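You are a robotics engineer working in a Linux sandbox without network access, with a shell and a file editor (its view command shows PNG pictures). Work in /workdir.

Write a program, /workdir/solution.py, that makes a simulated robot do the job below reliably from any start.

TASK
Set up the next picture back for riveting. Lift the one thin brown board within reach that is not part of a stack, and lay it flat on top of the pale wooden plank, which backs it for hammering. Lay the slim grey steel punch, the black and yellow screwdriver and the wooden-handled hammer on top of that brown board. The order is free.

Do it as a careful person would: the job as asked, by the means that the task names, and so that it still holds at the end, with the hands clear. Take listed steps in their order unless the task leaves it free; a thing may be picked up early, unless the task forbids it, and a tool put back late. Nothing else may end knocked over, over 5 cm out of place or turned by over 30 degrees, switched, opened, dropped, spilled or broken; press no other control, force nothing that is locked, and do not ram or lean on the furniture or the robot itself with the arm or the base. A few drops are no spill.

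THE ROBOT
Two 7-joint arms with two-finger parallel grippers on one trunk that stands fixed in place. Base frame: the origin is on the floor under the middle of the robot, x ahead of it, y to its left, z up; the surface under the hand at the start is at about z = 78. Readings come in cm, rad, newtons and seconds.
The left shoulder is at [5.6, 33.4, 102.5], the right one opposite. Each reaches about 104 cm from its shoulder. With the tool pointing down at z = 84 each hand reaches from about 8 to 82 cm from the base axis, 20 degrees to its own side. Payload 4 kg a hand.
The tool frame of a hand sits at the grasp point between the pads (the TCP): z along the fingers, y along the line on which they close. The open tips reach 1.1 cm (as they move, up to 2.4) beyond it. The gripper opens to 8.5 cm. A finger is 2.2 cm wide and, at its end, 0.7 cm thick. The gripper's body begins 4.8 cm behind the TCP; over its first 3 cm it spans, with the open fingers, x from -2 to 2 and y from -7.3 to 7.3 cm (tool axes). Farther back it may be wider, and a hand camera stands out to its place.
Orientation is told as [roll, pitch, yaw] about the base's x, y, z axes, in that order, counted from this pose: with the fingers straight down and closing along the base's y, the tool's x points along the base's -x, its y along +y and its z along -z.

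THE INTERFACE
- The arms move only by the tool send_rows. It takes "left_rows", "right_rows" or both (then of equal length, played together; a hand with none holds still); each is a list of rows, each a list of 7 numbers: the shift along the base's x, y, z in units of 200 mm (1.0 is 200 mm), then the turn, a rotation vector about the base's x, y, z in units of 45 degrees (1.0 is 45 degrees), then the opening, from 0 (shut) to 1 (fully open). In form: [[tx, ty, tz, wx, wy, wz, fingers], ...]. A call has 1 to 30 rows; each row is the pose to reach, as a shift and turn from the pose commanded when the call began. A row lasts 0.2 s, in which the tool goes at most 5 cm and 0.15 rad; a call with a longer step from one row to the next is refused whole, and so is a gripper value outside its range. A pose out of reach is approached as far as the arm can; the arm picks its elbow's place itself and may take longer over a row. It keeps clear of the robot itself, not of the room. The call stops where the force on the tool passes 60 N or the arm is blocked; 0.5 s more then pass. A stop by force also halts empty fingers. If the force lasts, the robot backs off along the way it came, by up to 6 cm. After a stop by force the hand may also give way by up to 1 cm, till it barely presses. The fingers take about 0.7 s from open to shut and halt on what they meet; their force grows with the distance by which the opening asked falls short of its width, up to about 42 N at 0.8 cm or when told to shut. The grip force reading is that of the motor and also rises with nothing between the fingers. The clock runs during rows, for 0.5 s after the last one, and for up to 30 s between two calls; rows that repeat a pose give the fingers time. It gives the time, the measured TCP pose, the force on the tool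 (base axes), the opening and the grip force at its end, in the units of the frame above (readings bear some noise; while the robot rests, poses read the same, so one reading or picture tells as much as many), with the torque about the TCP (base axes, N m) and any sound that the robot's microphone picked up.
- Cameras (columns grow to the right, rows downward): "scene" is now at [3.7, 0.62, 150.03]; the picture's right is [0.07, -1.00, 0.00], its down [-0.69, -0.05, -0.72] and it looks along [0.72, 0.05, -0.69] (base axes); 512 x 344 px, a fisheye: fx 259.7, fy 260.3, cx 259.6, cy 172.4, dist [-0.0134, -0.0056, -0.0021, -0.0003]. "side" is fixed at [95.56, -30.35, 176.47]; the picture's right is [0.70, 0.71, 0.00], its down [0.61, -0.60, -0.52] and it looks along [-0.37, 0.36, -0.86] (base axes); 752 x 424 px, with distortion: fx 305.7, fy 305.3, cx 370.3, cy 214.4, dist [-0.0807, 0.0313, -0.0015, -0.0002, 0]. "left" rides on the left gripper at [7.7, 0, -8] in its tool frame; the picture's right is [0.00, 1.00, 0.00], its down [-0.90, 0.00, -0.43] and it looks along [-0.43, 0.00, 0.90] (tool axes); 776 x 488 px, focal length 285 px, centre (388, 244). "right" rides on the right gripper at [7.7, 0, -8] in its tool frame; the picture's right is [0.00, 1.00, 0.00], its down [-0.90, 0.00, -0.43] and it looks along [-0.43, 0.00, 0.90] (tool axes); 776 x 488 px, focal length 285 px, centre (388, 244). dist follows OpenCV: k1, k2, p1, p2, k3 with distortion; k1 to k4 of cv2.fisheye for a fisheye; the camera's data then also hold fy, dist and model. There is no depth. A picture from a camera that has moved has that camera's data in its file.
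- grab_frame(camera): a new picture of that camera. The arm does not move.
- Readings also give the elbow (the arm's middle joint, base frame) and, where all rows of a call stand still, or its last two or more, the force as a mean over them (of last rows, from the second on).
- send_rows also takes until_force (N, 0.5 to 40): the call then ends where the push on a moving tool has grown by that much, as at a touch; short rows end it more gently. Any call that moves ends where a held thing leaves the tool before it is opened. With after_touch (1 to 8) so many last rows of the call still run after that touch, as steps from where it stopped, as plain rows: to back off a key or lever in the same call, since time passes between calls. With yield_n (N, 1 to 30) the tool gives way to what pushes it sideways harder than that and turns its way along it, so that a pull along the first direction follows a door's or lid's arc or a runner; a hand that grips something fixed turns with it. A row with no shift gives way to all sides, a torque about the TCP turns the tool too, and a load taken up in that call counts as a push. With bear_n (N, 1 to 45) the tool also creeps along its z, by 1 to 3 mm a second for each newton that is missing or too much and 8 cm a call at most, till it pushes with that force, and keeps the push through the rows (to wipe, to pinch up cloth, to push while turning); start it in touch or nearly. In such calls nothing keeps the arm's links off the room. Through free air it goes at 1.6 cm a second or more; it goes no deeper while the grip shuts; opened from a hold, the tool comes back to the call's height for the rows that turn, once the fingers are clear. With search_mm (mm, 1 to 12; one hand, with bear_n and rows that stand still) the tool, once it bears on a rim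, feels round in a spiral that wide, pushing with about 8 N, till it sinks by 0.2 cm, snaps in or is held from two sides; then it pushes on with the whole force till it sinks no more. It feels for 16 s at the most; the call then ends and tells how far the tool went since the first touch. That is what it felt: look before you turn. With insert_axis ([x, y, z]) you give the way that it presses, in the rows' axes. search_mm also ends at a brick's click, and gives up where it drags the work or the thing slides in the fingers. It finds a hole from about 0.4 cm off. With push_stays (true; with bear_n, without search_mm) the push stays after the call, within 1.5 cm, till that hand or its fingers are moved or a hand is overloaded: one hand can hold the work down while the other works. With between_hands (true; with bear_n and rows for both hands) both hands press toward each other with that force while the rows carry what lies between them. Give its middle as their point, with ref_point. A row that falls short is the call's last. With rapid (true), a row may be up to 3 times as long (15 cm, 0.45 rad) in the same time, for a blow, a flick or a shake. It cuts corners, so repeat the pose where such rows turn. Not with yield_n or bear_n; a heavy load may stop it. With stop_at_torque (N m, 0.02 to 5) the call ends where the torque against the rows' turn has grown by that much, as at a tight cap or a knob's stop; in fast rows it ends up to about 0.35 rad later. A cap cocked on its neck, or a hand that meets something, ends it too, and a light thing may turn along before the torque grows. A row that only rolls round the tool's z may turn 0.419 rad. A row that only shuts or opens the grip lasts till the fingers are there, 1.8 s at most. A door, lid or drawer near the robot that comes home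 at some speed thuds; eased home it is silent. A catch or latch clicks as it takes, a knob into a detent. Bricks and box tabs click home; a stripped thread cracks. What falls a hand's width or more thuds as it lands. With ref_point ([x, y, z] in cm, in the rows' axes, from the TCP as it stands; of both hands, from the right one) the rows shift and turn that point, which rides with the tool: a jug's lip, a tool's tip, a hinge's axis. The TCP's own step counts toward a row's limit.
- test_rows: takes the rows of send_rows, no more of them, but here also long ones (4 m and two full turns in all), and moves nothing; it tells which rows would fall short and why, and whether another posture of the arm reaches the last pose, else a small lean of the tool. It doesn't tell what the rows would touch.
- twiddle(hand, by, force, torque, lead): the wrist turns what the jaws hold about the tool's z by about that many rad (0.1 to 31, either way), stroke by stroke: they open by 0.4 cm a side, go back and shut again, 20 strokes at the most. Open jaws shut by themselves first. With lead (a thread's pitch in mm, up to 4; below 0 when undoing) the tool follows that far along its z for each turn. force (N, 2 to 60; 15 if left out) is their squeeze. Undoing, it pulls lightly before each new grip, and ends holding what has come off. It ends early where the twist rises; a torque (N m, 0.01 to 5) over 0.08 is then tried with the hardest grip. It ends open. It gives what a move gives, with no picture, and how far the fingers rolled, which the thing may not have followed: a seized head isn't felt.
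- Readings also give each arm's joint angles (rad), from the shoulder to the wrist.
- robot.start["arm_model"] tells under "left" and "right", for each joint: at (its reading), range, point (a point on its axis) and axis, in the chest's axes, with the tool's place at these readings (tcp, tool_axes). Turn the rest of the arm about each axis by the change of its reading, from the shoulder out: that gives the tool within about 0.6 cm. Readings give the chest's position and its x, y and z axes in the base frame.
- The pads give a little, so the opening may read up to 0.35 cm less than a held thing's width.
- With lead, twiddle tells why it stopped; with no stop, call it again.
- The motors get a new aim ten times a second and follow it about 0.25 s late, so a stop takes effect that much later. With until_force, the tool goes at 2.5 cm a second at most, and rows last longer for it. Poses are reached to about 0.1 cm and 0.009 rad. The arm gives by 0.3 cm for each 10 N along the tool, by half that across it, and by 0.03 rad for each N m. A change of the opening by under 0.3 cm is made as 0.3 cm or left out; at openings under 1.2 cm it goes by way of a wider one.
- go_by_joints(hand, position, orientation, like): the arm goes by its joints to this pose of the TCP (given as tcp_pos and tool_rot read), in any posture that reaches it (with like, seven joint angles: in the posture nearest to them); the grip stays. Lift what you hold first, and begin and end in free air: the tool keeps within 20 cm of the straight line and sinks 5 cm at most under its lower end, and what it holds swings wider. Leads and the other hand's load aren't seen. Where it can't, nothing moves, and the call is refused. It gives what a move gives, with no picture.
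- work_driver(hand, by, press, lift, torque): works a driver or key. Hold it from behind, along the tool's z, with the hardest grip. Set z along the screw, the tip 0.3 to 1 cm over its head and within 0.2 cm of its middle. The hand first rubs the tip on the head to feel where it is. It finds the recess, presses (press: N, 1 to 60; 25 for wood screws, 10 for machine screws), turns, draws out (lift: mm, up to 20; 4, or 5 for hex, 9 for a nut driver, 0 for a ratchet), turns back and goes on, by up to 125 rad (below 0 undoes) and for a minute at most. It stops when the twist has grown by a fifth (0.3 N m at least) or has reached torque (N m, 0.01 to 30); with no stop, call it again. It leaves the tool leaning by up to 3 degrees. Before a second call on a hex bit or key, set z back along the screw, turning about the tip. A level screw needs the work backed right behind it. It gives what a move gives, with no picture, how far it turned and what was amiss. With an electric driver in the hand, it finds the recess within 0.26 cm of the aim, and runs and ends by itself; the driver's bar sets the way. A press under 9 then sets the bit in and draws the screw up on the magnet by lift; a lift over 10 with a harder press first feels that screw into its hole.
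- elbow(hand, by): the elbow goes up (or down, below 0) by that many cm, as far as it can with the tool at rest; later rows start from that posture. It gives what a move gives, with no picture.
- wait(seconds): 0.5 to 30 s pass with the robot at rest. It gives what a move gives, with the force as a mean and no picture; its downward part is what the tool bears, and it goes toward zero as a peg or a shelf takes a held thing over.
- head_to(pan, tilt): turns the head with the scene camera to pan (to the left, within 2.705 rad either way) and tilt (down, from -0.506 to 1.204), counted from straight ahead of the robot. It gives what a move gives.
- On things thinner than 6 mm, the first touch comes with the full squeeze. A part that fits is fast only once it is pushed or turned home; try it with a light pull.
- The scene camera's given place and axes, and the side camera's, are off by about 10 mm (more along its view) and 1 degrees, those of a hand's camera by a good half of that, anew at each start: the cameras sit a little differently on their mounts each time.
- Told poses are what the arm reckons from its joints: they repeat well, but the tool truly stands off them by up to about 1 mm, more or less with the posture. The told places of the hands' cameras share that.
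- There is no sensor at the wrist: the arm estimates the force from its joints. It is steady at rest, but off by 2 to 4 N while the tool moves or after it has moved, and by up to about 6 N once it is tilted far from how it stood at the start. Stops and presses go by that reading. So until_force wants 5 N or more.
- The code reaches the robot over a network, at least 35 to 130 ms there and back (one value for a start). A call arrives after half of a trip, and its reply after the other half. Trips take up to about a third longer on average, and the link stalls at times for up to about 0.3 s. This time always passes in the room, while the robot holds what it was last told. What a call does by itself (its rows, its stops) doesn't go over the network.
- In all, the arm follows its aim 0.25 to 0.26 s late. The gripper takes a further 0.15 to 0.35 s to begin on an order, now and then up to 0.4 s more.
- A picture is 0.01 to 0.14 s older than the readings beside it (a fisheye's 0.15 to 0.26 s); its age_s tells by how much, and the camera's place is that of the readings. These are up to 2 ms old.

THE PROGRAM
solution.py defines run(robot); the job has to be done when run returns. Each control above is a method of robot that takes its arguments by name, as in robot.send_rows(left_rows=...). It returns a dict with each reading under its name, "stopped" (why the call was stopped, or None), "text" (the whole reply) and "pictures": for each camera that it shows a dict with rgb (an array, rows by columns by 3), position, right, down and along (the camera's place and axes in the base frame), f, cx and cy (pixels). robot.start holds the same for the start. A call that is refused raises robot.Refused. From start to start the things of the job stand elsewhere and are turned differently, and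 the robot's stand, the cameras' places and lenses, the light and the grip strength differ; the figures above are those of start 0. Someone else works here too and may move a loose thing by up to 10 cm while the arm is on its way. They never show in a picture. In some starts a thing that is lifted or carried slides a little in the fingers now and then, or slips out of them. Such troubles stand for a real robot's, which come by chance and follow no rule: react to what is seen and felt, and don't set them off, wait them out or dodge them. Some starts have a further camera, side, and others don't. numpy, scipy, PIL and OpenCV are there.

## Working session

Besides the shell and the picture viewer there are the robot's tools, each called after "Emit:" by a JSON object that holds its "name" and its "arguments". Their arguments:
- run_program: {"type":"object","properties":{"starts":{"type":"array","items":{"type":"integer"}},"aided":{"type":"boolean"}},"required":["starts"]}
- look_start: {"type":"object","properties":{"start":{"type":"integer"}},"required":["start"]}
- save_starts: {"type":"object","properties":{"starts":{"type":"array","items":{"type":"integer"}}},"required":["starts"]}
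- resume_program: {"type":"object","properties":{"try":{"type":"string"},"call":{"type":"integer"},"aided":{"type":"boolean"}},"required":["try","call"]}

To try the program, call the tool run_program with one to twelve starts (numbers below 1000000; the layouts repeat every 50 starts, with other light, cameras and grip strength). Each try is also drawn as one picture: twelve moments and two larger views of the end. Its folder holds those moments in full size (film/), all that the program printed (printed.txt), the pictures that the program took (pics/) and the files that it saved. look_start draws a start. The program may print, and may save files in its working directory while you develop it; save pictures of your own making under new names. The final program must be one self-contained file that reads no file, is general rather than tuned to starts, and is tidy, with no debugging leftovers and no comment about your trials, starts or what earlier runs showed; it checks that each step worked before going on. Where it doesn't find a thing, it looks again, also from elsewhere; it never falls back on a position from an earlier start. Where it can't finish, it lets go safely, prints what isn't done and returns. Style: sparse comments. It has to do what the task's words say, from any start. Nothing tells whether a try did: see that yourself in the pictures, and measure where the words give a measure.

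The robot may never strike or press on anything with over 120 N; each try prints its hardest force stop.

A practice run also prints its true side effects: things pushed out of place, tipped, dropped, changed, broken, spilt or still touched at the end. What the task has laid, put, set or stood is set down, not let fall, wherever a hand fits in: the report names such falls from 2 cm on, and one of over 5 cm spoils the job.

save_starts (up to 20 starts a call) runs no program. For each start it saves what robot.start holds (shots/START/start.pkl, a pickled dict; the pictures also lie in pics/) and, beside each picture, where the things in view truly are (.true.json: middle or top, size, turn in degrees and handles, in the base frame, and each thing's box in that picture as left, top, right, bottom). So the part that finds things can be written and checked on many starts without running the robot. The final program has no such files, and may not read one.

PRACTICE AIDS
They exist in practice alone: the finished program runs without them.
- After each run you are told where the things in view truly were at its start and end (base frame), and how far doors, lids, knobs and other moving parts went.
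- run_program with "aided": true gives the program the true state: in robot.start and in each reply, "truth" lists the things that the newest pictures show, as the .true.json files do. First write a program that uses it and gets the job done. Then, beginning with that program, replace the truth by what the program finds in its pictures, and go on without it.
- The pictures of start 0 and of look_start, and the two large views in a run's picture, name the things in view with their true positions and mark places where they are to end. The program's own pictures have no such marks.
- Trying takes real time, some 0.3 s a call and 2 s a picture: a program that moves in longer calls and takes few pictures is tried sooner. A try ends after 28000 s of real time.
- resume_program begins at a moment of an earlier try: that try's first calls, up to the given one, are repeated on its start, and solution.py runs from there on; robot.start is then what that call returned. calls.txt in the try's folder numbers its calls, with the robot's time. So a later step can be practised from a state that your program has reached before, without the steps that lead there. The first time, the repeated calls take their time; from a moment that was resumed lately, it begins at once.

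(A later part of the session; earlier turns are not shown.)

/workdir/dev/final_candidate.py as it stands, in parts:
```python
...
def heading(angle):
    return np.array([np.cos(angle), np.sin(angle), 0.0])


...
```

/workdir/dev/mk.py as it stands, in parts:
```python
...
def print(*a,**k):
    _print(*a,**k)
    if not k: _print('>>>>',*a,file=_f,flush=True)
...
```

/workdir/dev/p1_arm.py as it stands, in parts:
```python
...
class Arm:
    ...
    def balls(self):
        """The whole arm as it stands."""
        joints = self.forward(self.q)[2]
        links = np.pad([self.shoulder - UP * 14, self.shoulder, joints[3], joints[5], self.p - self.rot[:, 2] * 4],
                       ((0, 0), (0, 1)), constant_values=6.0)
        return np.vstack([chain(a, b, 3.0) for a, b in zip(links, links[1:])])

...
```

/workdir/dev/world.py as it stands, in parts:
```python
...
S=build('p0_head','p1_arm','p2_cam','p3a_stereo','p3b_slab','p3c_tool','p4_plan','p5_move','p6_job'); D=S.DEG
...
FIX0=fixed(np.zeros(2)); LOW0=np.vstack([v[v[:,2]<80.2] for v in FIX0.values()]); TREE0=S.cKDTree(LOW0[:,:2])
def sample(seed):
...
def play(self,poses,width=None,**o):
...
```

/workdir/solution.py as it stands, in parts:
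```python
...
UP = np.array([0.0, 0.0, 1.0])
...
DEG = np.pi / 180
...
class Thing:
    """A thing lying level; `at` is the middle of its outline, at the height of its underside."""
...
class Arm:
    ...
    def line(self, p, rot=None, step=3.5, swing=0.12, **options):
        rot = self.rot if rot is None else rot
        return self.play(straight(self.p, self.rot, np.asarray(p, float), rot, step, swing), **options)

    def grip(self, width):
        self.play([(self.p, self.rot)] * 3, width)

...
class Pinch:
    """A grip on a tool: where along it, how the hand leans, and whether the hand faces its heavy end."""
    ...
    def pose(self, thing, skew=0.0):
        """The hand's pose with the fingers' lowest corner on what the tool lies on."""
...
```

```bash
cd /workdir/dev; cat p0_head.py p1_arm.py; sed -n 1,70p p3c_tool.py
```

```text
"""Lay the loose brown board on the plank, then the punch, screwdriver and hammer on the board.

Lengths are in cm and angles in rad, in the robot's base frame.
"""
import functools
import itertools
from dataclasses import dataclass, replace

import cv2
import numpy as np
from scipy import ndimage
from scipy.optimize import least_squares
from scipy.spatial import cKDTree
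from scipy.spatial.transform import Rotation

UP = np.array([0.0, 0.0, 1.0])
DOWN = np.diag([-1.0, 1.0, -1.0])
DEG = np.pi / 180
BENCH = 78.0
FULL_OPEN = 8.54
PINCH_OPENING = 3.4
LAY_OPENING = 3.8
LENS = np.array([7.7, 0.0, -8.0])
SIGHT = np.array([-0.22, 0.0, 0.975])
BASELINE = 7.0
SURVEYED = 56.0     # how far to either side the bench is mapped well
SURE = 0.6          # the score from which a sighting of a tool is believed
NOTHING = np.zeros((0, 4))


class Trouble(Exception):
    """A step did not work."""


def need(done, what):
    if not done:
        raise Trouble(what)


# ---------------------------------------------------------------- geometry

def unit(v):
    return np.asarray(v, float) / np.linalg.norm(v)


def wrap(angle, period=2 * np.pi):
    return (angle + period / 2) % period - period / 2


def heading(angle):
    return np.array([np.cos(angle), np.sin(angle), 0.0])


def bearing(v):
    return np.arctan2(v[1], v[0])


def turn(rotvec):
    return cv2.Rodrigues(np.asarray(rotvec, float))[0]


def turn_of(matrix):
    return Rotation.from_matrix(matrix).as_rotvec()


def aim(azimuth, lean=0.0):
    """Tool axes with level jaws: the camera stands out, and the fingers lean, toward the azimuth."""
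    out = heading(azimuth)
    z = out * np.sin(lean) - UP * np.cos(lean)
    x = out * np.cos(lean) + UP * np.sin(lean)
    return np.column_stack([x, np.cross(z, x), z])


def sideways(azimuth, dip=0.0):
    """Tool axes with one jaw above the other, the fingers dipping toward the azimuth."""
    z = heading(azimuth) * np.cos(dip) - UP * np.sin(dip)
    x = unit(np.cross(z, UP))
    return np.column_stack([x, np.cross(z, x), z])


def straight(p0, r0, p1, r1, step=3.5, swing=0.12):
    w = turn_of(r1 @ r0.T)
    n = int(max(1, np.ceil(np.linalg.norm(p1 - p0) / step), np.ceil(np.linalg.norm(w) / swing)))
    return [(p0 + (p1 - p0) * i / n, turn(w * i / n) @ r0) for i in range(1, n + 1)]


def carried(balls, p, rot):
    """Balls (x, y, z, radius) of a local frame, placed at a pose."""
    return np.column_stack([p + balls[:, :3] @ rot.T, balls[:, 3]])


def chain(a, b, step=0.7):
    """Balls from ball a to ball b."""
    return np.linspace(a, b, int(np.linalg.norm(np.subtract(a, b)[:3]) / step) + 2)


# ---------------------------------------------------------------- the things

SLABS = {"board": (45.0, 22.2, 0.3), "plank": (30.0, 20.0, 1.2)}


@dataclass(frozen=True)
class Tool:
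    """A tool lying along its own x axis, heavy end first."""
    balls: np.ndarray
    grips: tuple        # where along it the fingers may close, best first
    thickness: float
    axis_height: float
    lane: float         # its place across the board


TOOLS = {
    "hammer": Tool(
        np.vstack([chain((-10.5, -3.2, 1.2, 1.2), (-10.5, 3.2, 1.2, 1.2)),
                   chain((-9.0, 0, 1.2, 0.95), (10.4, 0, 1.0, 1.3))]),
        grips=(-6.5, -5.0, -3.5), thickness=2.0, axis_height=1.15, lane=4.8),
    "screwdriver": Tool(
        np.vstack([chain((-8.6, 0, 0.85, 0.85), (-3.4, 0, 0.85, 0.85)),
                   chain((-2.2, 0, 0.8, 0.25), (9.2, 0, 0.7, 0.25))]),
        grips=(-5.0, -6.2, -7.4), thickness=1.7, axis_height=0.85, lane=-6.0),
    "punch": Tool(
        chain((-4.1, 0, 0.45, 0.45), (4.2, 0, 0.45, 0.4)),
        grips=(-0.8,), thickness=0.9, axis_height=0.45, lane=-1.8),
}


@dataclass(frozen=True)
class Thing:
    """A thing lying level; `at` is the middle of its outline, at the height of its underside."""
    name: str
    at: np.ndarray
    yaw: float

    @property
    def axes(self):
        return turn(UP * self.yaw)

    @property
    def top(self):
        return self.at[2] + SLABS[self.name][2]

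    def balls(self):
        if self.name in TOOLS:
            return carried(TOOLS[self.name].balls, self.at, self.axes)
        length, width, thickness = SLABS[self.name]
        u, v = np.meshgrid(np.linspace(-1, 1, 31) * length / 2, np.linspace(-1, 1, 15) * width / 2)
        half = np.full(u.size, thickness / 2)
        return carried(np.column_stack([u.ravel(), v.ravel(), half, half]), self.at, self.axes)

    def apart(self, other):
        """How far the ends of one have to move to lie where the other's do."""
        swing = abs(wrap(self.yaw - other.yaw, 2 * np.pi if self.name in ("hammer", "screwdriver") else np.pi))
        reach = np.linalg.norm(self.balls()[:, :2] - self.at[:2], axis=1).max()
        return np.linalg.norm(self.at - other.at) + reach * swing

    def inset(self, points):
        """How far inside a slab's outline the points lie, seen from above."""
        local = (np.asarray(points)[..., :3] - self.at) @ self.axes
        return np.min(np.array(SLABS[self.name][:2]) / 2 - np.abs(local[..., :2]), axis=-1)


# ---------------------------------------------------------------- the arm

def tip_depth(width):
    """How far the finger tips reach beyond the TCP at this opening."""
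    return np.sqrt(5.75 ** 2 - (3.7 - (FULL_OPEN - width) / 2) ** 2) - 3.3


@functools.lru_cache(None)
def hand_spheres(width):
    """The hand and wrist as spheres (x, y, z, radius) in the tool frame."""
    tip, half = tip_depth(width), width / 2
    knuckle = np.array([np.interp(width, [0, 4, FULL_OPEN], [5.5, 6.05, 6.2]),
                        np.interp(width, [0, 4, FULL_OPEN], [-6.35, -7.3, -8.7])])
    joint = np.array([half + 2.55, tip - 5.1])
    balls = []
    for side in (-1, 1):
        for x in (-0.75, 0.75):
            balls += [(x, side * (half + 0.35), tip - d, 0.35) for d in (0.3, 1.2, 2.2, 3.3)]
            balls.append((x * 1.7, side * (half + 0.8), tip - 4.5, 0.7))
            for s in (0, 0.5, 1):
                y, z = joint + s * (knuckle - joint)
                balls.append((x, side * y, z, 0.7))
        balls.append((0, side * 2.4, -8.0, 2.3))
        balls.append((5.3, side * 2.6, -15.5, 2.4))
    balls += [(8.1, 0, -9.9, 2.0), (-4.0, 0, -10.1, 2.4), (0, 0, -31.0, 5.6)]
    balls += [(0, 0, z, 4.0) for z in (-13.0, -17.0, -21.0, -25.0)]
    return np.array(balls)


class Arm:
    def __init__(self, robot, hand):
        self.robot, self.hand = robot, hand
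        model = robot.start["arm_model"][hand]
        chest = np.array(robot.start["chest axes"]).T
        origin = np.array(robot.start["chest position"])
        self.q0 = np.array(model["at"])
        self.low, self.high = np.array(model["range"]).T
        self.points = np.array(model["point"]) @ chest.T + origin
        self.axes = np.array([unit(a) for a in np.array(model["axis"]) @ chest.T])
        self.tcp0 = chest @ np.array(model["tcp"]) + origin
        self.tool0 = chest @ np.array(model["tool_axes"]).T
        tcp, self.upright, joints, axes = self.forward(np.zeros(7))
        self.shoulder = np.array([joints[0, 0], joints[0, 1], joints[1, 2]])
        self.upper, self.fore, self.wrist = np.diff([joints[1, 2], joints[3, 2], joints[5, 2], tcp[2]])
        self.signs = np.sign(axes[:, 1] + axes[:, 2])
        self.width = robot.start[hand + "_grip_width"]
        self.note(robot.start)

    def forward(self, q):
        rot, shift, points, axes = np.eye(3), np.zeros(3), [], []
        for point, axis, angle in zip(self.points, self.axes, q - self.q0):
            points.append(rot @ point + shift)
            axes.append(rot @ axis)
            step = turn(axis * angle)
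            shift = shift + rot @ (point - step @ point)
            rot = rot @ step
        return rot @ self.tcp0 + shift, rot @ self.tool0, np.array(points), np.array(axes)

    def posture(self, p, rot, like=None, slack=1.0):
        """Elbow-up joint angles for a pose, or None if it is not well within the joints' ranges."""
        to_wrist = p - self.wrist * rot[:, 2] - self.shoulder
        span = np.linalg.norm(to_wrist)
        if not 27.5 <= span <= self.upper + self.fore - slack:
            return None
        bend = np.arccos((span ** 2 - self.upper ** 2 - self.fore ** 2) / (2 * self.upper * self.fore))
        swing = bearing(to_wrist)
        drop = np.arccos(to_wrist[2] / span) - np.arcsin(self.fore * np.sin(bend) / span)
        m = turn([0, -drop - bend, 0]) @ turn([0, 0, -swing]) @ rot @ self.upright.T
        roll = np.arctan2(m[1, 2], m[0, 2])
        total = np.arctan2(m[1, 0] - m[0, 1], m[0, 0] + m[1, 1])
        flex = np.arccos(np.clip(m[2, 2], -1, 1))
        options = [wrap(self.signs * [swing, drop, 0, bend, a, b, total - a])
                   for a, b in ((roll, flex), (roll + np.pi, -flex))]
        margin = np.array([0.2, 0.2, 0.2, 0, 0.3, 0.1, 0.2])
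        options = [q for q in options if np.all((q > self.low + margin) & (q < self.high - margin))]
        like = np.array([0, 0, 0, 0, 0, 1.0, 0]) if like is None else like
        return min(options, key=lambda q: np.sum((q - like)[4:] ** 2 * [2, 2, 1]), default=None)

    def balls(self):
        """The whole arm as it stands."""
        joints = self.forward(self.q)[2]
        links = np.pad([self.shoulder - UP * 14, self.shoulder, joints[3], joints[5], self.p - self.rot[:, 2] * 4],
                       ((0, 0), (0, 1)), constant_values=6.0)
        return np.vstack([chain(a, b, 3.0) for a, b in zip(links, links[1:])])

    def note(self, reply, goal=None):
        """Keep a reply's readings, and tell whether the hand arrived at the goal."""
        read = lambda name: np.array(reply[f"{self.hand}_{name}"])
        self.q, self.gap, self.stopped = read("joint angles"), float(read("grip_width")), reply.get("stopped")
        LOG(vars(self).update(force=read("wrist_force"), torque=read("torque")))
        self.at = read("tcp_pos"), Rotation.from_euler("xyz", read("tool_rot")).as_matrix() @ DOWN
        self.p, self.rot = self.at
        if goal is None or self.stopped:
            return False
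        if np.linalg.norm(goal[0] - self.p) > 0.7 or np.linalg.norm(turn_of(goal[1] @ self.rot.T)) > 0.07:
            return False
        self.p, self.rot = goal
        return True

    def play(self, poses, width=None, **options):
        if width is not None:
            self.width = width
        opening = float(np.clip(self.width / FULL_OPEN, 0, 1))
        for first in range(0, len(poses), 30):
            part = poses[first:first + 30]
            rows = [[*((p - self.p) / 20).tolist(), *(turn_of(r @ self.rot.T) / (45 * DEG)).tolist(), opening]
                    for p, r in part]
            if not self.note(self.robot.send_rows(**{self.hand + "_rows": rows}, **options), part[-1]):
                return False
        return True

    def line(self, p, rot=None, step=3.5, swing=0.12, **options):
        rot = self.rot if rot is None else rot
        return self.play(straight(self.p, self.rot, np.asarray(p, float), rot, step, swing), **options)

    def grip(self, width):
        self.play([(self.p, self.rot)] * 3, width)

    def sweep(self, q, p, rot, lift=0.0):
        """Poses along an even turn of the joints from here to q, arched by `lift` and bent to end at the pose."""
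        shares = np.linspace(0, 1, int(max(np.abs(q - self.q).max(), 3 * lift) / 0.02) + 3)
        arch = np.array([0, -self.signs[1] * lift, 0, 0, 0, 0, 0])
        raw = [self.forward(self.q + (q - self.q) * k + arch * np.sin(np.pi * k) ** 0.7)[:2] for k in shares]
        (p0, r0), (p1, r1) = raw[0], raw[-1]
        w0, w1 = turn_of(self.rot @ r0.T), turn_of(rot @ r1.T)
        fine = [(a + (self.p - p0) * (1 - k) + (p - p1) * k, turn(w0 * (1 - k) + w1 * k) @ r)
                for k, (a, r) in zip(shares, raw)]
        poses, last = [], fine[0]
        for before, (a, r) in zip(fine, fine[1:]):
            if np.linalg.norm(a - last[0]) > 4.0 or np.linalg.norm(turn_of(r @ last[1].T)) > 0.13:
                poses.append(before)
                last = before
        return poses + [(p, rot)]

    def settle(self, q, p, rot):
        """Take the planned posture, if the arm has picked another."""
        if np.abs(self.q - q)[:4].max() < 0.25 and np.linalg.norm(self.p - p) < 0.1:
            return True
        angles = Rotation.from_matrix(rot @ DOWN).as_euler("xyz")
        LOG("settle", self.p, self.q, "->", p, q)
        try:
            reply = self.robot.go_by_joints(hand=self.hand, position=p.tolist(), orientation=angles.tolist(),
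                                            like=q.tolist())
        except self.robot.Refused:
            return np.linalg.norm(self.p - p) < 0.1
        self.note(reply)
        LOG("settled", self.p, self.q, self.stopped, reply["text"][:200].replace("\n", " "))
        return self.line(p, rot)


# ---------------------------------------------------------------- finding the tools

WARM, DARK, ODD, YELLOW, STREAK, GROOVE, RIBS, RUNGS, SEEN = range(9)

# Each cue says that a feature is stronger in the first box than in the second, on either side of the tool.
# A box is (from, to) along the tool and (from, to) across it.
CUES = {
    "hammer": [
        (WARM, (-9.2, -7.0, -0.8, 0.8), (-9.2, -7.0, 1.5, 2.5)),
        (WARM, (-9.2, -7.0, 0.0, 0.7), (-11.3, -9.6, 0.0, 0.7)),
        (WARM, (-9.2, -7.0, 5.0, 6.5), (-9.2, -7.0, 1.5, 2.5)),
        (WARM, (1.0, 6.0, 0.6, 1.2), (-13.5, -12.1, 0.6, 1.2)),
        (WARM, (1.0, 6.0, 0.6, 1.2), (1.0, 6.0, 1.5, 2.5)),
        (WARM, (1.0, 11.4, 0.6, 1.2), (1.0, 11.4, 1.5, 2.5)),
        (WARM, (9.5, 11.5, 0.6, 1.2), (-11.3, -9.6, 0.6, 1.2)),
        (DARK, (-11.3, -9.6, 1.2, 3.4), (-8.0, -6.0, 1.2, 3.4)),
        (DARK, (-11.3, -9.6, 2.4, 3.4), (-13.5, -12.1, 2.4, 3.4)),
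        (DARK, (-11.3, -9.6, 3.2, 4.4), (9.5, 11.5, 3.2, 4.4)),
        (DARK, (-4.0, 1.0, 0.9, 1.7), (-4.0, 1.0, 2.4, 3.4)),
        (ODD, (-4.0, 1.0, 0.6, 1.2), (12.0, 13.5, 0.6, 1.2)),
        (ODD, (9.5, 11.5, 0.9, 1.7), (-13.5, -12.1, 0.9, 1.7)),
        (RIBS, (-9.2, -7.0, 0.6, 1.2), (-11.3, -9.6, 0.6, 1.2)),
        (RUNGS, (-13.5, -12.1, 0.0, 0.7), (-8.0, -6.0, 0.0, 0.7)),
        (RUNGS, (-9.0, -4.0, 1.5, 2.5), (-9.0, -4.0, -0.4, 0.4))],
    "screwdriver": [
        (WARM, (-6.7, -4.7, -0.45, 0.45), (-4.2, -3.1, -0.45, 0.45)),
        (WARM, (-2.9, -2.1, -0.8, 0.8), (-4.2, -3.1, -0.8, 0.8)),
        (DARK, (-8.7, -4.7, 0.6, 1.2), (-2.9, -2.1, 0.6, 1.2)),
        (ODD, (-8.7, -6.7, 0.4, 0.85), (-2.9, -2.1, 0.4, 0.85)),
        (ODD, (-6.7, -4.7, 0.4, 0.85), (4.0, 9.0, 0.4, 0.85)),
        (ODD, (-2.9, -2.1, 0.0, 0.4), (-11.4, -9.9, 0.0, 0.4)),
        (ODD, (1.0, 5.0, -0.45, 0.45), (1.0, 5.0, 1.2, 2.6)),
        (YELLOW, (-8.7, -4.7, -0.8, 0.8), (-4.2, -3.1, -0.8, 0.8)),
        (YELLOW, (-2.9, -2.1, -0.2, 0.2), (-1.8, 1.0, -0.2, 0.2)),
        (STREAK, (-8.7, -6.7, -0.8, 0.8), (-11.4, -9.9, -0.8, 0.8)),
        (GROOVE, (-6.7, -4.7, 0.6, 1.2), (-6.7, -4.7, 1.4, 2.2)),
        (RIBS, (-8.7, -4.7, -0.45, 0.45), (-8.7, -4.7, 1.2, 2.6)),
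        (RIBS, (7.5, 9.3, -0.2, 0.2), (7.5, 9.3, 1.2, 2.6)),
        (RUNGS, (-9.3, -7.8, 0.2, 0.55), (-8.7, -6.7, 0.2, 0.55)),
        (RUNGS, (-2.9, -2.1, -0.8, 0.8), (-8.7, -4.7, -0.8, 0.8)),
        (RUNGS, (-2.9, -2.1, 0.2, 0.55), (-8.7, -6.7, 0.2, 0.55))],
    "punch": [
        (DARK, (-2.2, 0.0, 0.55, 1.1), (-5.3, -4.5, 0.55, 1.1)),
        (DARK, (1.0, 3.0, -0.7, 0.7), (1.0, 3.0, 0.9, 1.5)),
        (DARK, (1.0, 3.0, 0.4, 0.8), (4.9, 6.0, 0.4, 0.8)),
        (ODD, (-2.2, 0.0, 0.4, 0.8), (2.2, 4.4, 0.4, 0.8)),
        (STREAK, (-4.4, -2.2, -0.25, 0.25), (-4.4, -2.2, 0.55, 1.1)),
        (STREAK, (-4.4, 4.4, -0.25, 0.25), (-5.3, -4.5, -0.25, 0.25)),
        (GROOVE, (-4.4, -3.4, -0.7, 0.7), (4.9, 6.0, -0.7, 0.7)),
        (GROOVE, (1.0, 3.0, 0.25, 0.55), (3.2, 5.2, 0.25, 0.55)),
        (GROOVE, (3.2, 4.4, -0.25, 0.25), (3.2, 4.4, 1.0, 2.5)),
        (RIBS, (-4.4, -3.4, -0.7, 0.7), (3.2, 5.2, -0.7, 0.7)),
        (RIBS, (-2.2, 0.0, 0.0, 0.3), (-2.2, 0.0, 1.0, 2.5)),
        (RIBS, (3.2, 4.4, 0.0, 0.3), (-6.0, -4.9, 0.0, 0.3)),
        (RIBS, (3.2, 4.4, 0.0, 0.3), (4.9, 6.0, 0.0, 0.3)),
        (RIBS, (3.2, 4.4, 0.25, 0.55), (-6.0, -4.9, 0.25, 0.55)),
        (RUNGS, (-2.2, 2.2, -0.25, 0.25), (-2.2, 2.2, 0.55, 1.1)),
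        (RUNGS, (0.0, 2.2, 0.0, 0.3), (-2.2, 0.0, 0.0, 0.3))],
}


def features(view, grid, z):
    """Maps of how each spot stands out from its surroundings, and of its yellowness, shade and visibility."""
    rgb, seen = view.sample(grid.points(z))
    ground = cv2.medianBlur(rgb, int(4.5 / grid.cell) * 2 + 1)
    warm, dark = (warmth(rgb) - warmth(ground)) / 0.22, (log_grey(ground) - log_grey(rgb)) / 0.6
    yellow = np.maximum(warmth(rgb) - 0.22, 0) / 0.15
    return [np.tanh(warm) / 2, np.tanh(dark), np.tanh(np.hypot(warm, dark)) / 1.5, np.tanh(yellow), log_grey(rgb),
```

View /workdir/runs/025_start92/film.png

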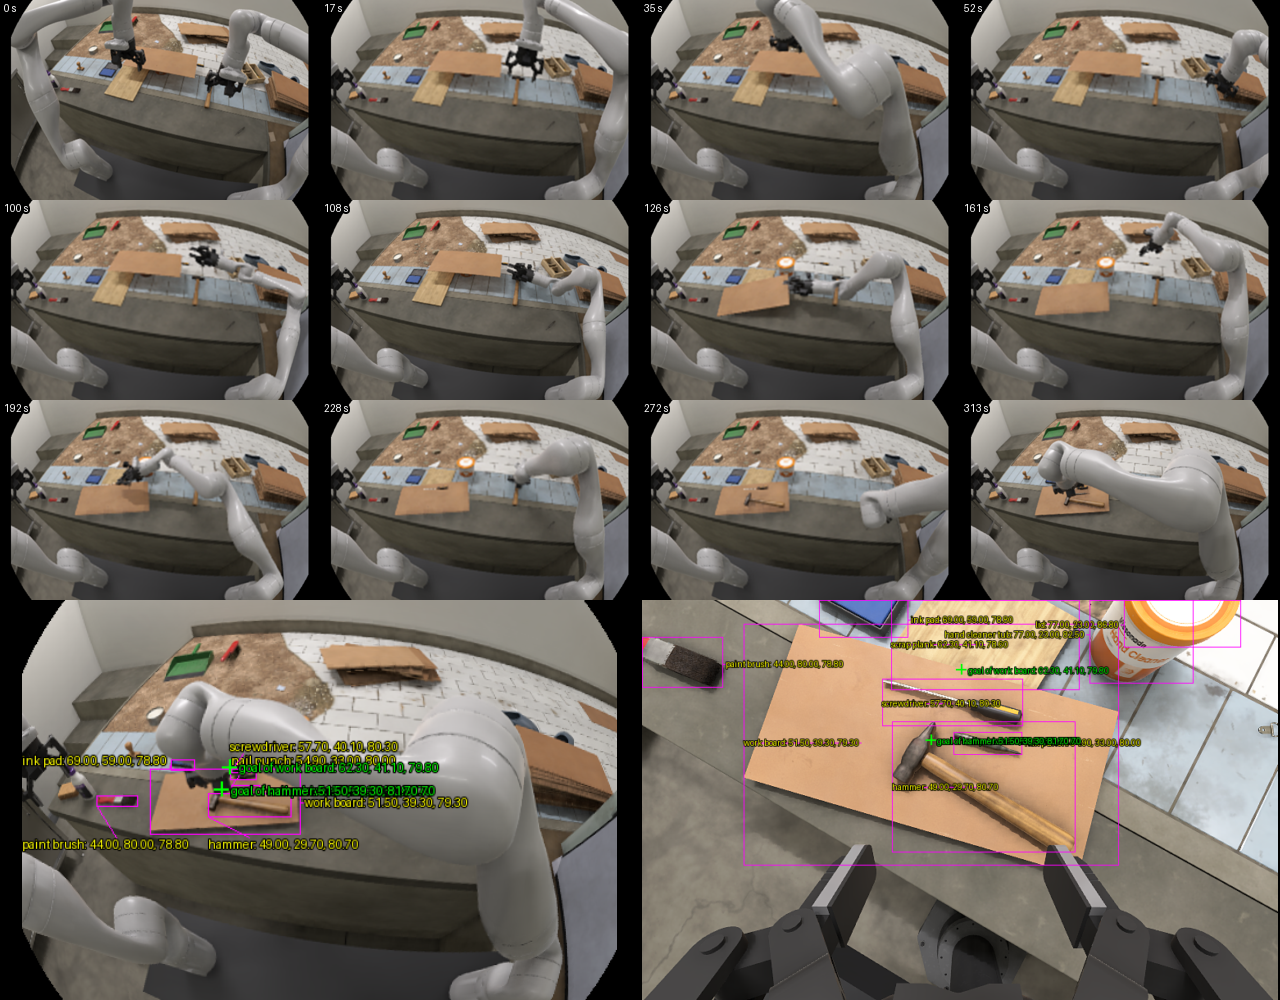

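View /workdir/runs/025_start98/film.png

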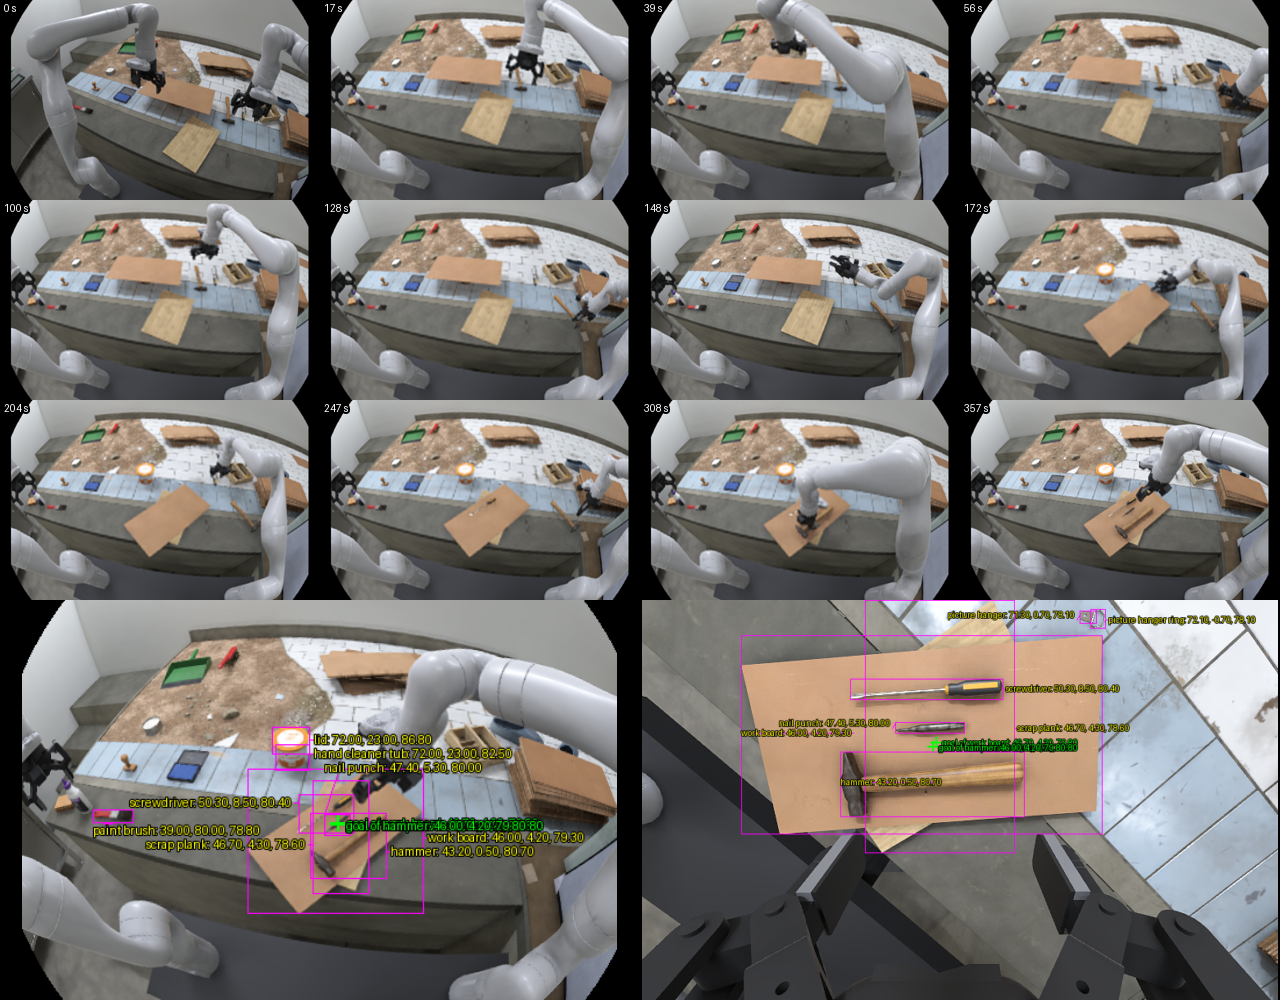

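```bash
cd /workdir/runs/025_start90; sed -n '150,185p' calls.txt | cut -c1-220; ls pics | sed -n '50,70p'; ls film; cat /workdir/dev/mk.py; sed -n 1,40p /workdir/dev/exp_lib.py
```

```text
150 240.7 s send_rows
151 242.8 s send_rows
152 245.4 s send_rows
153 246.4 s send_rows
154 248.7 s send_rows
155 250.9 s send_rows
156 253.0 s send_rows
157 255.6 s send_rows
158 256.7 s wait
159 256.7 s grab_frame
160 257.8 s send_rows
161 258.9 s wait
162 258.9 s grab_frame
163 262.7 s send_rows
164 264.1 s go_by_joints
165 264.9 s send_rows
166 266.2 s send_rows
167 267.2 s wait
168 267.2 s grab_frame
169 269.2 s send_rows
170 271.3 s send_rows
171 272.4 s wait
172 272.5 s grab_frame
173 273.6 s send_rows
174 274.7 s wait
175 274.7 s grab_frame
176 278.7 s send_rows
177 280.8 s send_rows
178 281.8 s wait
179 281.9 s grab_frame
180 282.7 s send_rows
181 284.4 s send_rows
182 286.9 s send_rows
183 288.7 s send_rows
184 290.6 s send_rows
185 292.6 s send_rows
091_scene.png
093_right.json
093_right.png
107_right.json
107_right.png
110_right.json
110_right.png
114_right.json
114_right.png
117_right.json
117_right.png
124_right.json
124_right.png
146_right.json
146_right.png
149_right.json
149_right.png
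154_right.json
154_right.png
165_right.json
165_right.png
00_0s.png
01_17s.png
02_41s.png
03_58s.png
04_108s.png
05_121s.png
06_152s.png
07_198s.png
08_237s.png
09_279s.png
10_345s.png
11_401s.png
import sys,re
parts='p0_head p1_arm p2_cam p3a_stereo p3b_slab p3c_tool p4_plan p5_move p6_job'.split()
src=''.join(open(f'/workdir/dev/{p}.py').read() for p in parts)
if 'final' in sys.argv:
    src=''.join(l for l in src.splitlines(True) if not l.lstrip().startswith('LOG('))
else:
    src+='''

import time as _time
np.set_printoptions(precision=2,suppress=True,linewidth=200)
_f=open('log.txt','w'); _t0=_time.process_time()
def LOG(*a):
    if a[0] is not None: print('%4.0f'%(_time.process_time()-_t0),*[round(float(x),2) if isinstance(x,float) else x for x in a],file=_f,flush=True)
Thing.__repr__=lambda t:'%s(%.1f %.1f %.1f %d)'%(t.name,*t.at,round(t.yaw/DEG))
Pinch.__repr__=lambda t:'pinch(%.1f lean %d face %d)'%(t.offset,round(t.lean/DEG),round(t.facing/DEG))
_print=print
def print(*a,**k):
    _print(*a,**k)
    if not k: _print('>>>>',*a,file=_f,flush=True)
'''
open('/workdir/solution.py','w').write(src)
import time
class Bot:
    def __init__(s,robot):
        s.r=robot; s.last=robot.start; s.kin={h:Kin(robot.start,h) for h in('left','right')}; s.open={'left':1.0,'right':1.0}
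        s.T={}
        s.take(robot.start)
    def take(s,r):
        s.last=r
        for t in r.get('truth',[]) or []: s.T[t['name']]=t
        return r
    def pose(s,h): return np.array(s.last[h+'_tcp_pos']),from_rpy(s.last[h+'_tool_rot'])
    def q(s,h): return np.array(s.last[h+'_joint angles'])
    def log(s,h,tag=''):
        L=s.last; print(tag,'t',L['time_s'],L[h+'_tcp_pos'],L[h+'_tool_rot'],'F',L[h+'_wrist_force'],'T',L[h+'_torque'],'w',L[h+'_grip_width'],L[h+'_finger_force'],'q',L[h+'_joint angles'],L['stopped'],list(L.get('pictures',{})))
    def rows(s,h,poses,**kw):
        p0,R0=s.pose(h)
        rows=[[*((p-p0)/20),*(rotvec(R@R0.T)/(np.pi/4)),o] for p,R,o in poses]
        s.open[h]=poses[-1][2]
        return s.take(s.r.send_rows(**{h+'_rows':[[float(x) for x in r] for r in rows]},**kw))
    def move(s,h,p=None,R=None,o=None,step=3.0,turn=0.1,hold=0,**kw):
        p0,R0=s.pose(h); p=p0 if p is None else np.array(p,float); R=R0 if R is None else R
        o0=s.open[h]; o=o0 if o is None else o
        w=rotvec(R@R0.T); n=int(max(1,np.ceil(np.linalg.norm(p-p0)/step),np.ceil(np.linalg.norm(w)/turn)))
        P=[(p0+(p-p0)*i/n,rv(w*i/n)@R0,o) for i in range(1,n+1)]; P+=[P[-1]]*hold
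        for i in range(0,len(P),30):
            r=s.rows(h,P[i:i+30],**kw)
            if r['stopped']: break
        return r
    def joints(s,h,p,R,like):
        q=s.kin[h].ik(np.array(p,float),R,like)
        return s.take(s.r.go_by_joints(hand=h,position=[float(x) for x in p],orientation=[float(x) for x in to_rpy(R)],like=[float(x) for x in (q if q is not None else like)]))
    def grab(s,c):
        return s.take({**s.last,**s.r.grab_frame(camera=c)})
def aim(az,el,up=1):
    a,e=np.radians(az),np.radians(el)
    z=np.array([np.cos(a)*np.cos(e),np.sin(a)*np.cos(e),-np.sin(e)])
    return frame(z,[0,0,up])
def tipz(w): return -3.3+np.sqrt(5.75**2-(3.7-(8.54-w)/2)**2)
def dirv(az): return np.array([np.cos(np.radians(az)),np.sin(np.radians(az)),0])
```

```bash
cd /workdir/runs/025_start90; sed -n '138,152p' calls.txt | cut -c1-220; python - <<'E'
from PIL import Image
ims=[Image.open(f'pics/{n}_right.png').convert('RGB') for n in ('149','154')]+[Image.open('film/08_237s.png').convert('RGB').resize((726,488))]
import glob
print(sorted(glob.glob('pics/1[4-9]*png')))
W=Image.new('RGB',(1552,976))
for i,m in enumerate(ims): W.paste(m,((i%2)*776,(i//2)*488))
W.save('/workdir/dev/a.png')
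E
```

```text
138 224.7 s send_rows
139 226.9 s send_rows
140 228.8 s send_rows
141 229.8 s wait
142 229.9 s grab_frame
143 231.6 s send_rows
144 232.6 s wait
145 232.7 s grab_frame
146 236.8 s send_rows
147 238.1 s send_rows
148 239.1 s wait
149 239.2 s grab_frame
150 240.7 s send_rows
151 242.8 s send_rows
152 245.4 s send_rows
['pics/146_right.png', 'pics/149_right.png', 'pics/154_right.png', 'pics/165_right.png', 'pics/168_right.png', 'pics/173_right.png', 'pics/184_right.png', 'pics/187_right.png', 'pics/194_right.png', 'pics/198_right.png']
```

View /workdir/dev/a.png

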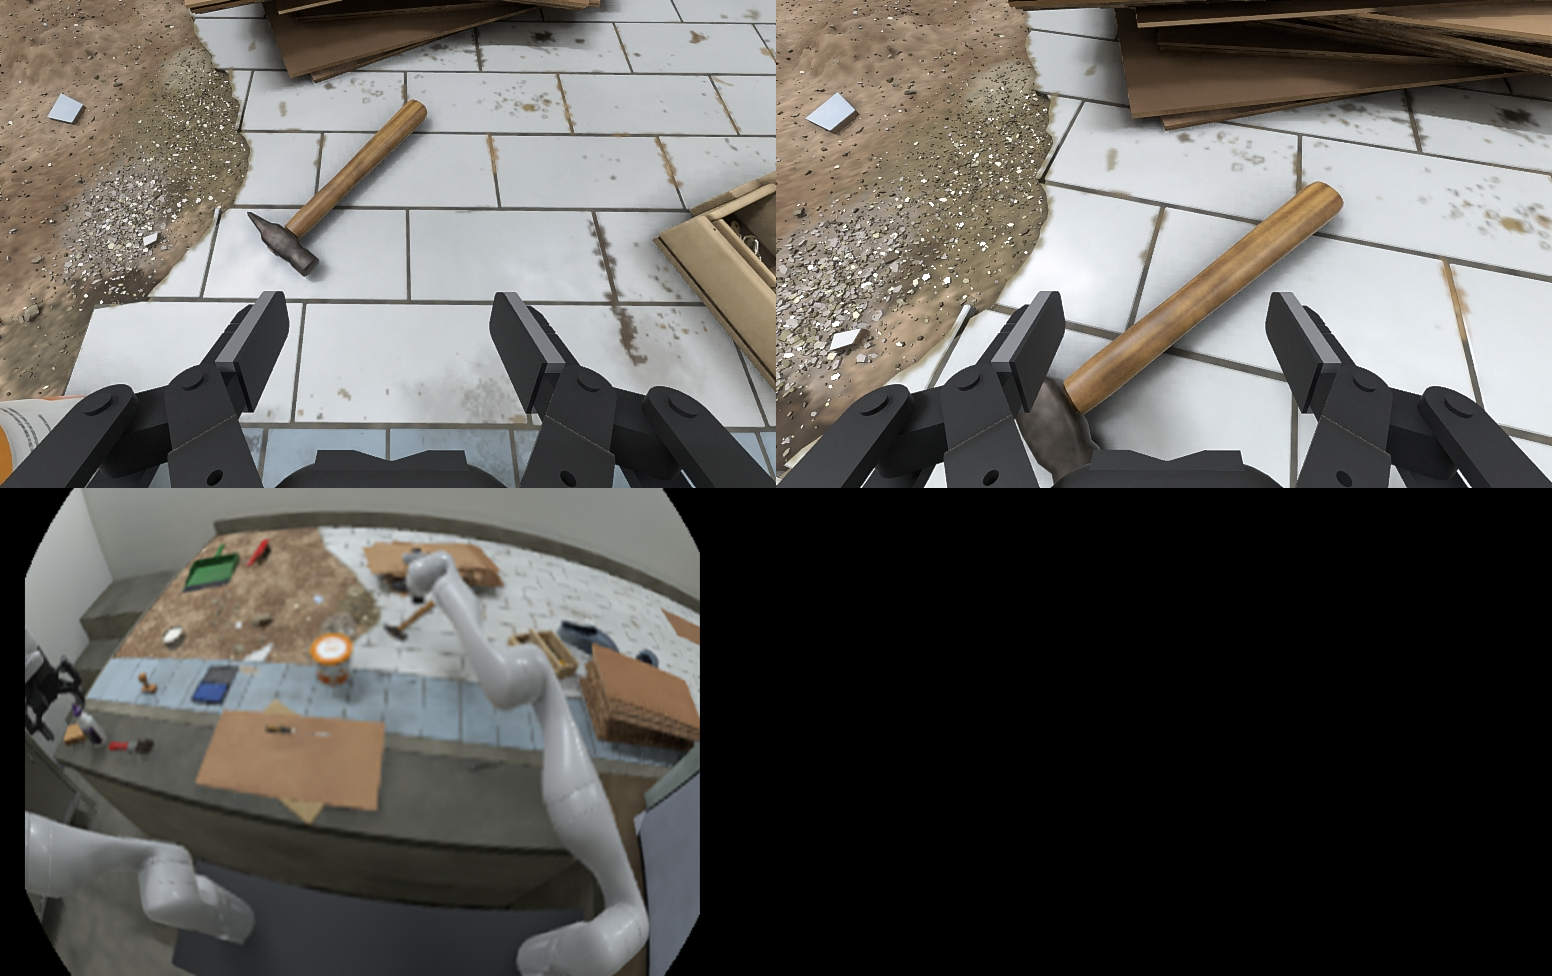

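```bash
cd /workdir/dev; cat > mkx.py <<'E'
import sys,subprocess
subprocess.run(['python','/workdir/dev/mk.py'])
open('/workdir/solution.py','a').write('\n'+open(sys.argv[1]).read())
E
cat > x1.py <<'E'
def run(robot):
    arm=Arm(robot,'right'); thing=Thing('hammer',np.array([98.6,0.7,78.]),322*DEG); pinch=Pinch('hammer',-3.5,52*DEG,0); skew=50*DEG
    def show(t):
        robot.wait(seconds=0.5); r=robot.grab_frame(camera='right'); print(t,arm.at[0],arm.gap,arm.force,arm.torque,arm.stopped)
    p,rot=pinch.pose(thing,skew); print(p,arm.p)
    arm.line(p+UP*3.5,rot,step=2.0); arm.line(p+UP*0.2,step=0.5,until_force=9); show('down')
    for w in (6,4.5,3.5,2.5,1.5,0):
        arm.grip(w); show(w)
E
python mkx.py x1.py
```

```text
(no output)
```

Emit:
{"name": "resume_program", "arguments": {"try": "025_start90", "call": 149}}

```text
start 90: the program ran to its end; ended at 261 s after 22 calls; force stops 0; side effects: hammer is still touched; picture: runs/026_start90/film.png
truly, at the start (base frame, cm): work board middle [72.0, 23.0, 87.4], turned -90.0 degrees; scrap plank middle [44.3, 28.4, 78.6], turned 63.0 degrees; nail punch middle [47.9, -19.1, 78.5], turned -75.0 degrees; screwdriver middle [59.2, -6.2, 78.9], turned 161.0 degrees; hammer middle [98.7, 1.0, 79.2], turned -39.0 degrees; hand cleaner tub middle [72.0, 23.0, 82.5], turned -90.0 degrees; ink pad middle [64.0, 59.0, 78.8], turned -90.0 degrees; picture hanger middle [71.3, 0.7, 78.1], turned -150.0 degrees; tile shard middle [79.1, 50.3, 77.5], turned -90.0 degrees
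truly, at the end (base frame, cm): work board middle [44.3, 28.5, 79.3], turned -88.0 degrees; scrap plank middle [44.3, 28.4, 78.6], turned 63.0 degrees; nail punch middle [47.9, -19.1, 78.5], turned -75.0 degrees; screwdriver middle [50.0, 26.6, 80.3], turned -89.0 degrees; hammer middle [100.1, 1.7, 79.2], turned -22.0 degrees; tile shard middle [91.2, 21.8, 77.5], turned -90.0 degrees; hand cleaner tub middle [72.0, 23.0, 82.5], turned -90.0 degrees; lid middle [72.0, 23.0, 86.8], turned -90.0 degrees; mortar crumb middle [112.9, 32.3, 77.5], turned -90.0 degrees; riveted board middle [129.9, -0.7, 86.6], turned -72.0 degrees; blank board middle [130.3, -0.7, 86.2], turned -72.0 degrees; mortar crumb middle [113.5, 34.6, 77.5], turned -90.0 degrees; tile shard middle [108.5, 37.0, 77.5], turned -90.0 degrees; blank board middle [132.1, -2.1, 84.5], turned -91.0 degrees; blank board middle [131.1, -7.2, 79.3], turned -68.0 degrees; blank board middle [131.3, -7.1, 79.0], turned -68.0 degrees
[94.94  2.66 80.37] [95.47  2.6  84.81]
down [94.92  2.64 80.55] 6.99 [-0.9 -1.5  2.2] [0.32 0.12 0.22] None
6 [94.93  2.71 80.63] 6.05 [0.6 0.8 3.2] [0.36 0.22 0.19] None
4.5 [94.98  2.61 80.82] 4.56 [-0.6  0.7  5.6] [0.23 0.19 0.06] None
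3.5 [95.02  2.63 81.33] 3.4 [-2.9  0.2 10.8] [ 0.25  0.17 -0.01] None
2.5 [95.12  2.63 81.72] 2.57 [-2.1  0.9  4.3] [0.25 0.11 0.  ] stopped in row 3 (right hand): the held thing left the tool; the commanded pose is now the measured one
1.5 [95.2   2.68 82.14] 1.57 [-0.4  0.2  1.7] [ 0.29 -0.02  0.13] stopped in row 1 (right hand): the held thing left the tool; the commanded pose is now the measured one
0 [95.24  2.64 82.31] 0.0 [-0.4 -1.3  3.3] [ 0.29 -0.04  0.21] None
```

```bash
cd /workdir/dev; cat cat.py; cat > dist.py <<'E'
from world import *
import cv2
img=np.full((900,1500,3),255,np.uint8)
def px(p,k): return (int(k*750+330-p[1]*5),int(800-p[0]*5.5))
for k,seeds in enumerate((range(50),range(1000,1100))):
    for n,v in FIX0.items():
        for b in v[::7]: cv2.circle(img,px(b,k),1,(170,170,170),-1)
    for s in seeds:
        T=sample(s); o=T['board'].at-[72,23,87.25]
        for n,c in (('hammer',(0,120,255)),('screwdriver',(0,160,0)),('punch',(200,0,0))):
            b=T[n].balls()[:,:3]-o
            a=T[n].at-o; h=S.heading(T[n].yaw); L={'hammer':10.5,'screwdriver':9,'punch':4}[n]
            cv2.line(img,px(a-h*L,k),px(a+h*L,k),c,1); cv2.circle(img,px(a-h*L*0.9,k),4,c,-1)
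        cv2.circle(img,px(T['plank'].at-o,k),4,(0,0,0),1)
cv2.imwrite('a.png',img)
E
python dist.py
```

```text
from world import *
import re
def geo(T,n):
    o=T['board'].at[:2]-[72,23]; t=T[n]; b=t.balls(); F=fixed(o)
    g=t.at+S.heading(t.yaw)*S.TOOLS[n].grips[0]
    near=sorted((round(float((np.linalg.norm(b[:,None,:2]-v[None,::3,:2],axis=2)).min())),k) for k,v in {**F,**{m:T[m].balls() for m in S.TOOLS if m!=n}}.items())[:2]
    f=lambda sh:'%3.0f/%3.0f'%(np.hypot(*(g[:2]-sh)),abs(S.wrap(S.bearing(g[:2]-sh)-t.yaw,np.pi))/D)
    return '%s rel(%3.0f %3.0f) y%4d R%s L%s %s'%(n[0],*(t.at[:2]-o),t.yaw/D,f(np.array([6,-33])),f(np.array([6,33])),near)
if sys.argv[1]=='real':
    R=[]
    for s in range(50):
        T=sample(s)
        for n in S.TOOLS: R.append((s,geo(T,n)))
    for s,g in R:
        d=int(re.search(r'R *(\d+)',g).group(1)); c=int(re.search(r'\[\((\d+)',g).group(1))
        if d>90 or c<7: print(s,g)
else:
  for l in open(sys.argv[1]):
    if ' FAIL ' in l:
        s=int(l.split()[0]); T=sample(s)
        for n in set(re.findall(r'no way to move the (\w+)',l)): print(s,'aside' if 'Stopping' in l else '     ',geo(T,n))
```

View /workdir/dev/a.png

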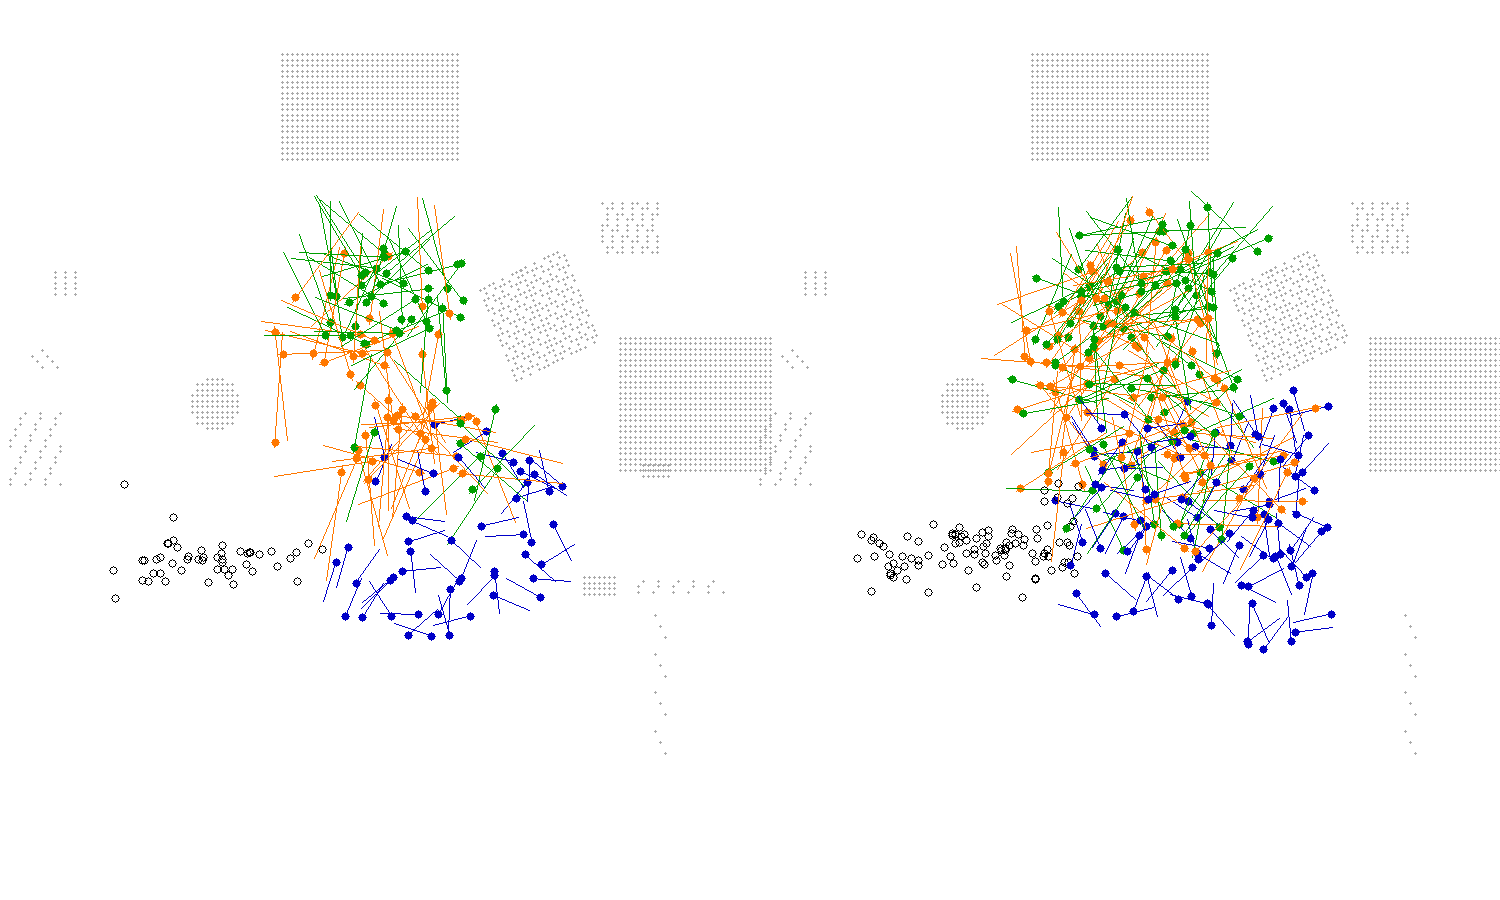

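```bash
cd /workdir/dev; cat > x1.py <<'E'
def run(robot):
    arm=Arm(robot,'right'); thing=Thing('hammer',np.array([98.6,0.7,78.]),322*DEG); pinch=Pinch('hammer',-3.5,52*DEG,0); skew=50*DEG
    def show(t):
        print(t,arm.at[0],arm.gap,arm.force,arm.torque,arm.stopped)
    p,rot=pinch.pose(thing,skew); print(p,arm.p)
    arm.line(p+UP*3.5,rot,step=2.0); arm.line(p+UP*0.2,step=0.5,until_force=9); show('down')
    arm.play([(p-UP*1.0,rot)]*3,0); show('shut')
    robot.wait(seconds=0.5); robot.grab_frame(camera='right')
    arm.play([(p-UP*1.0,rot)]*3,0); show('shut')
E
python mkx.py x1.py
```

```text
(no output)
```

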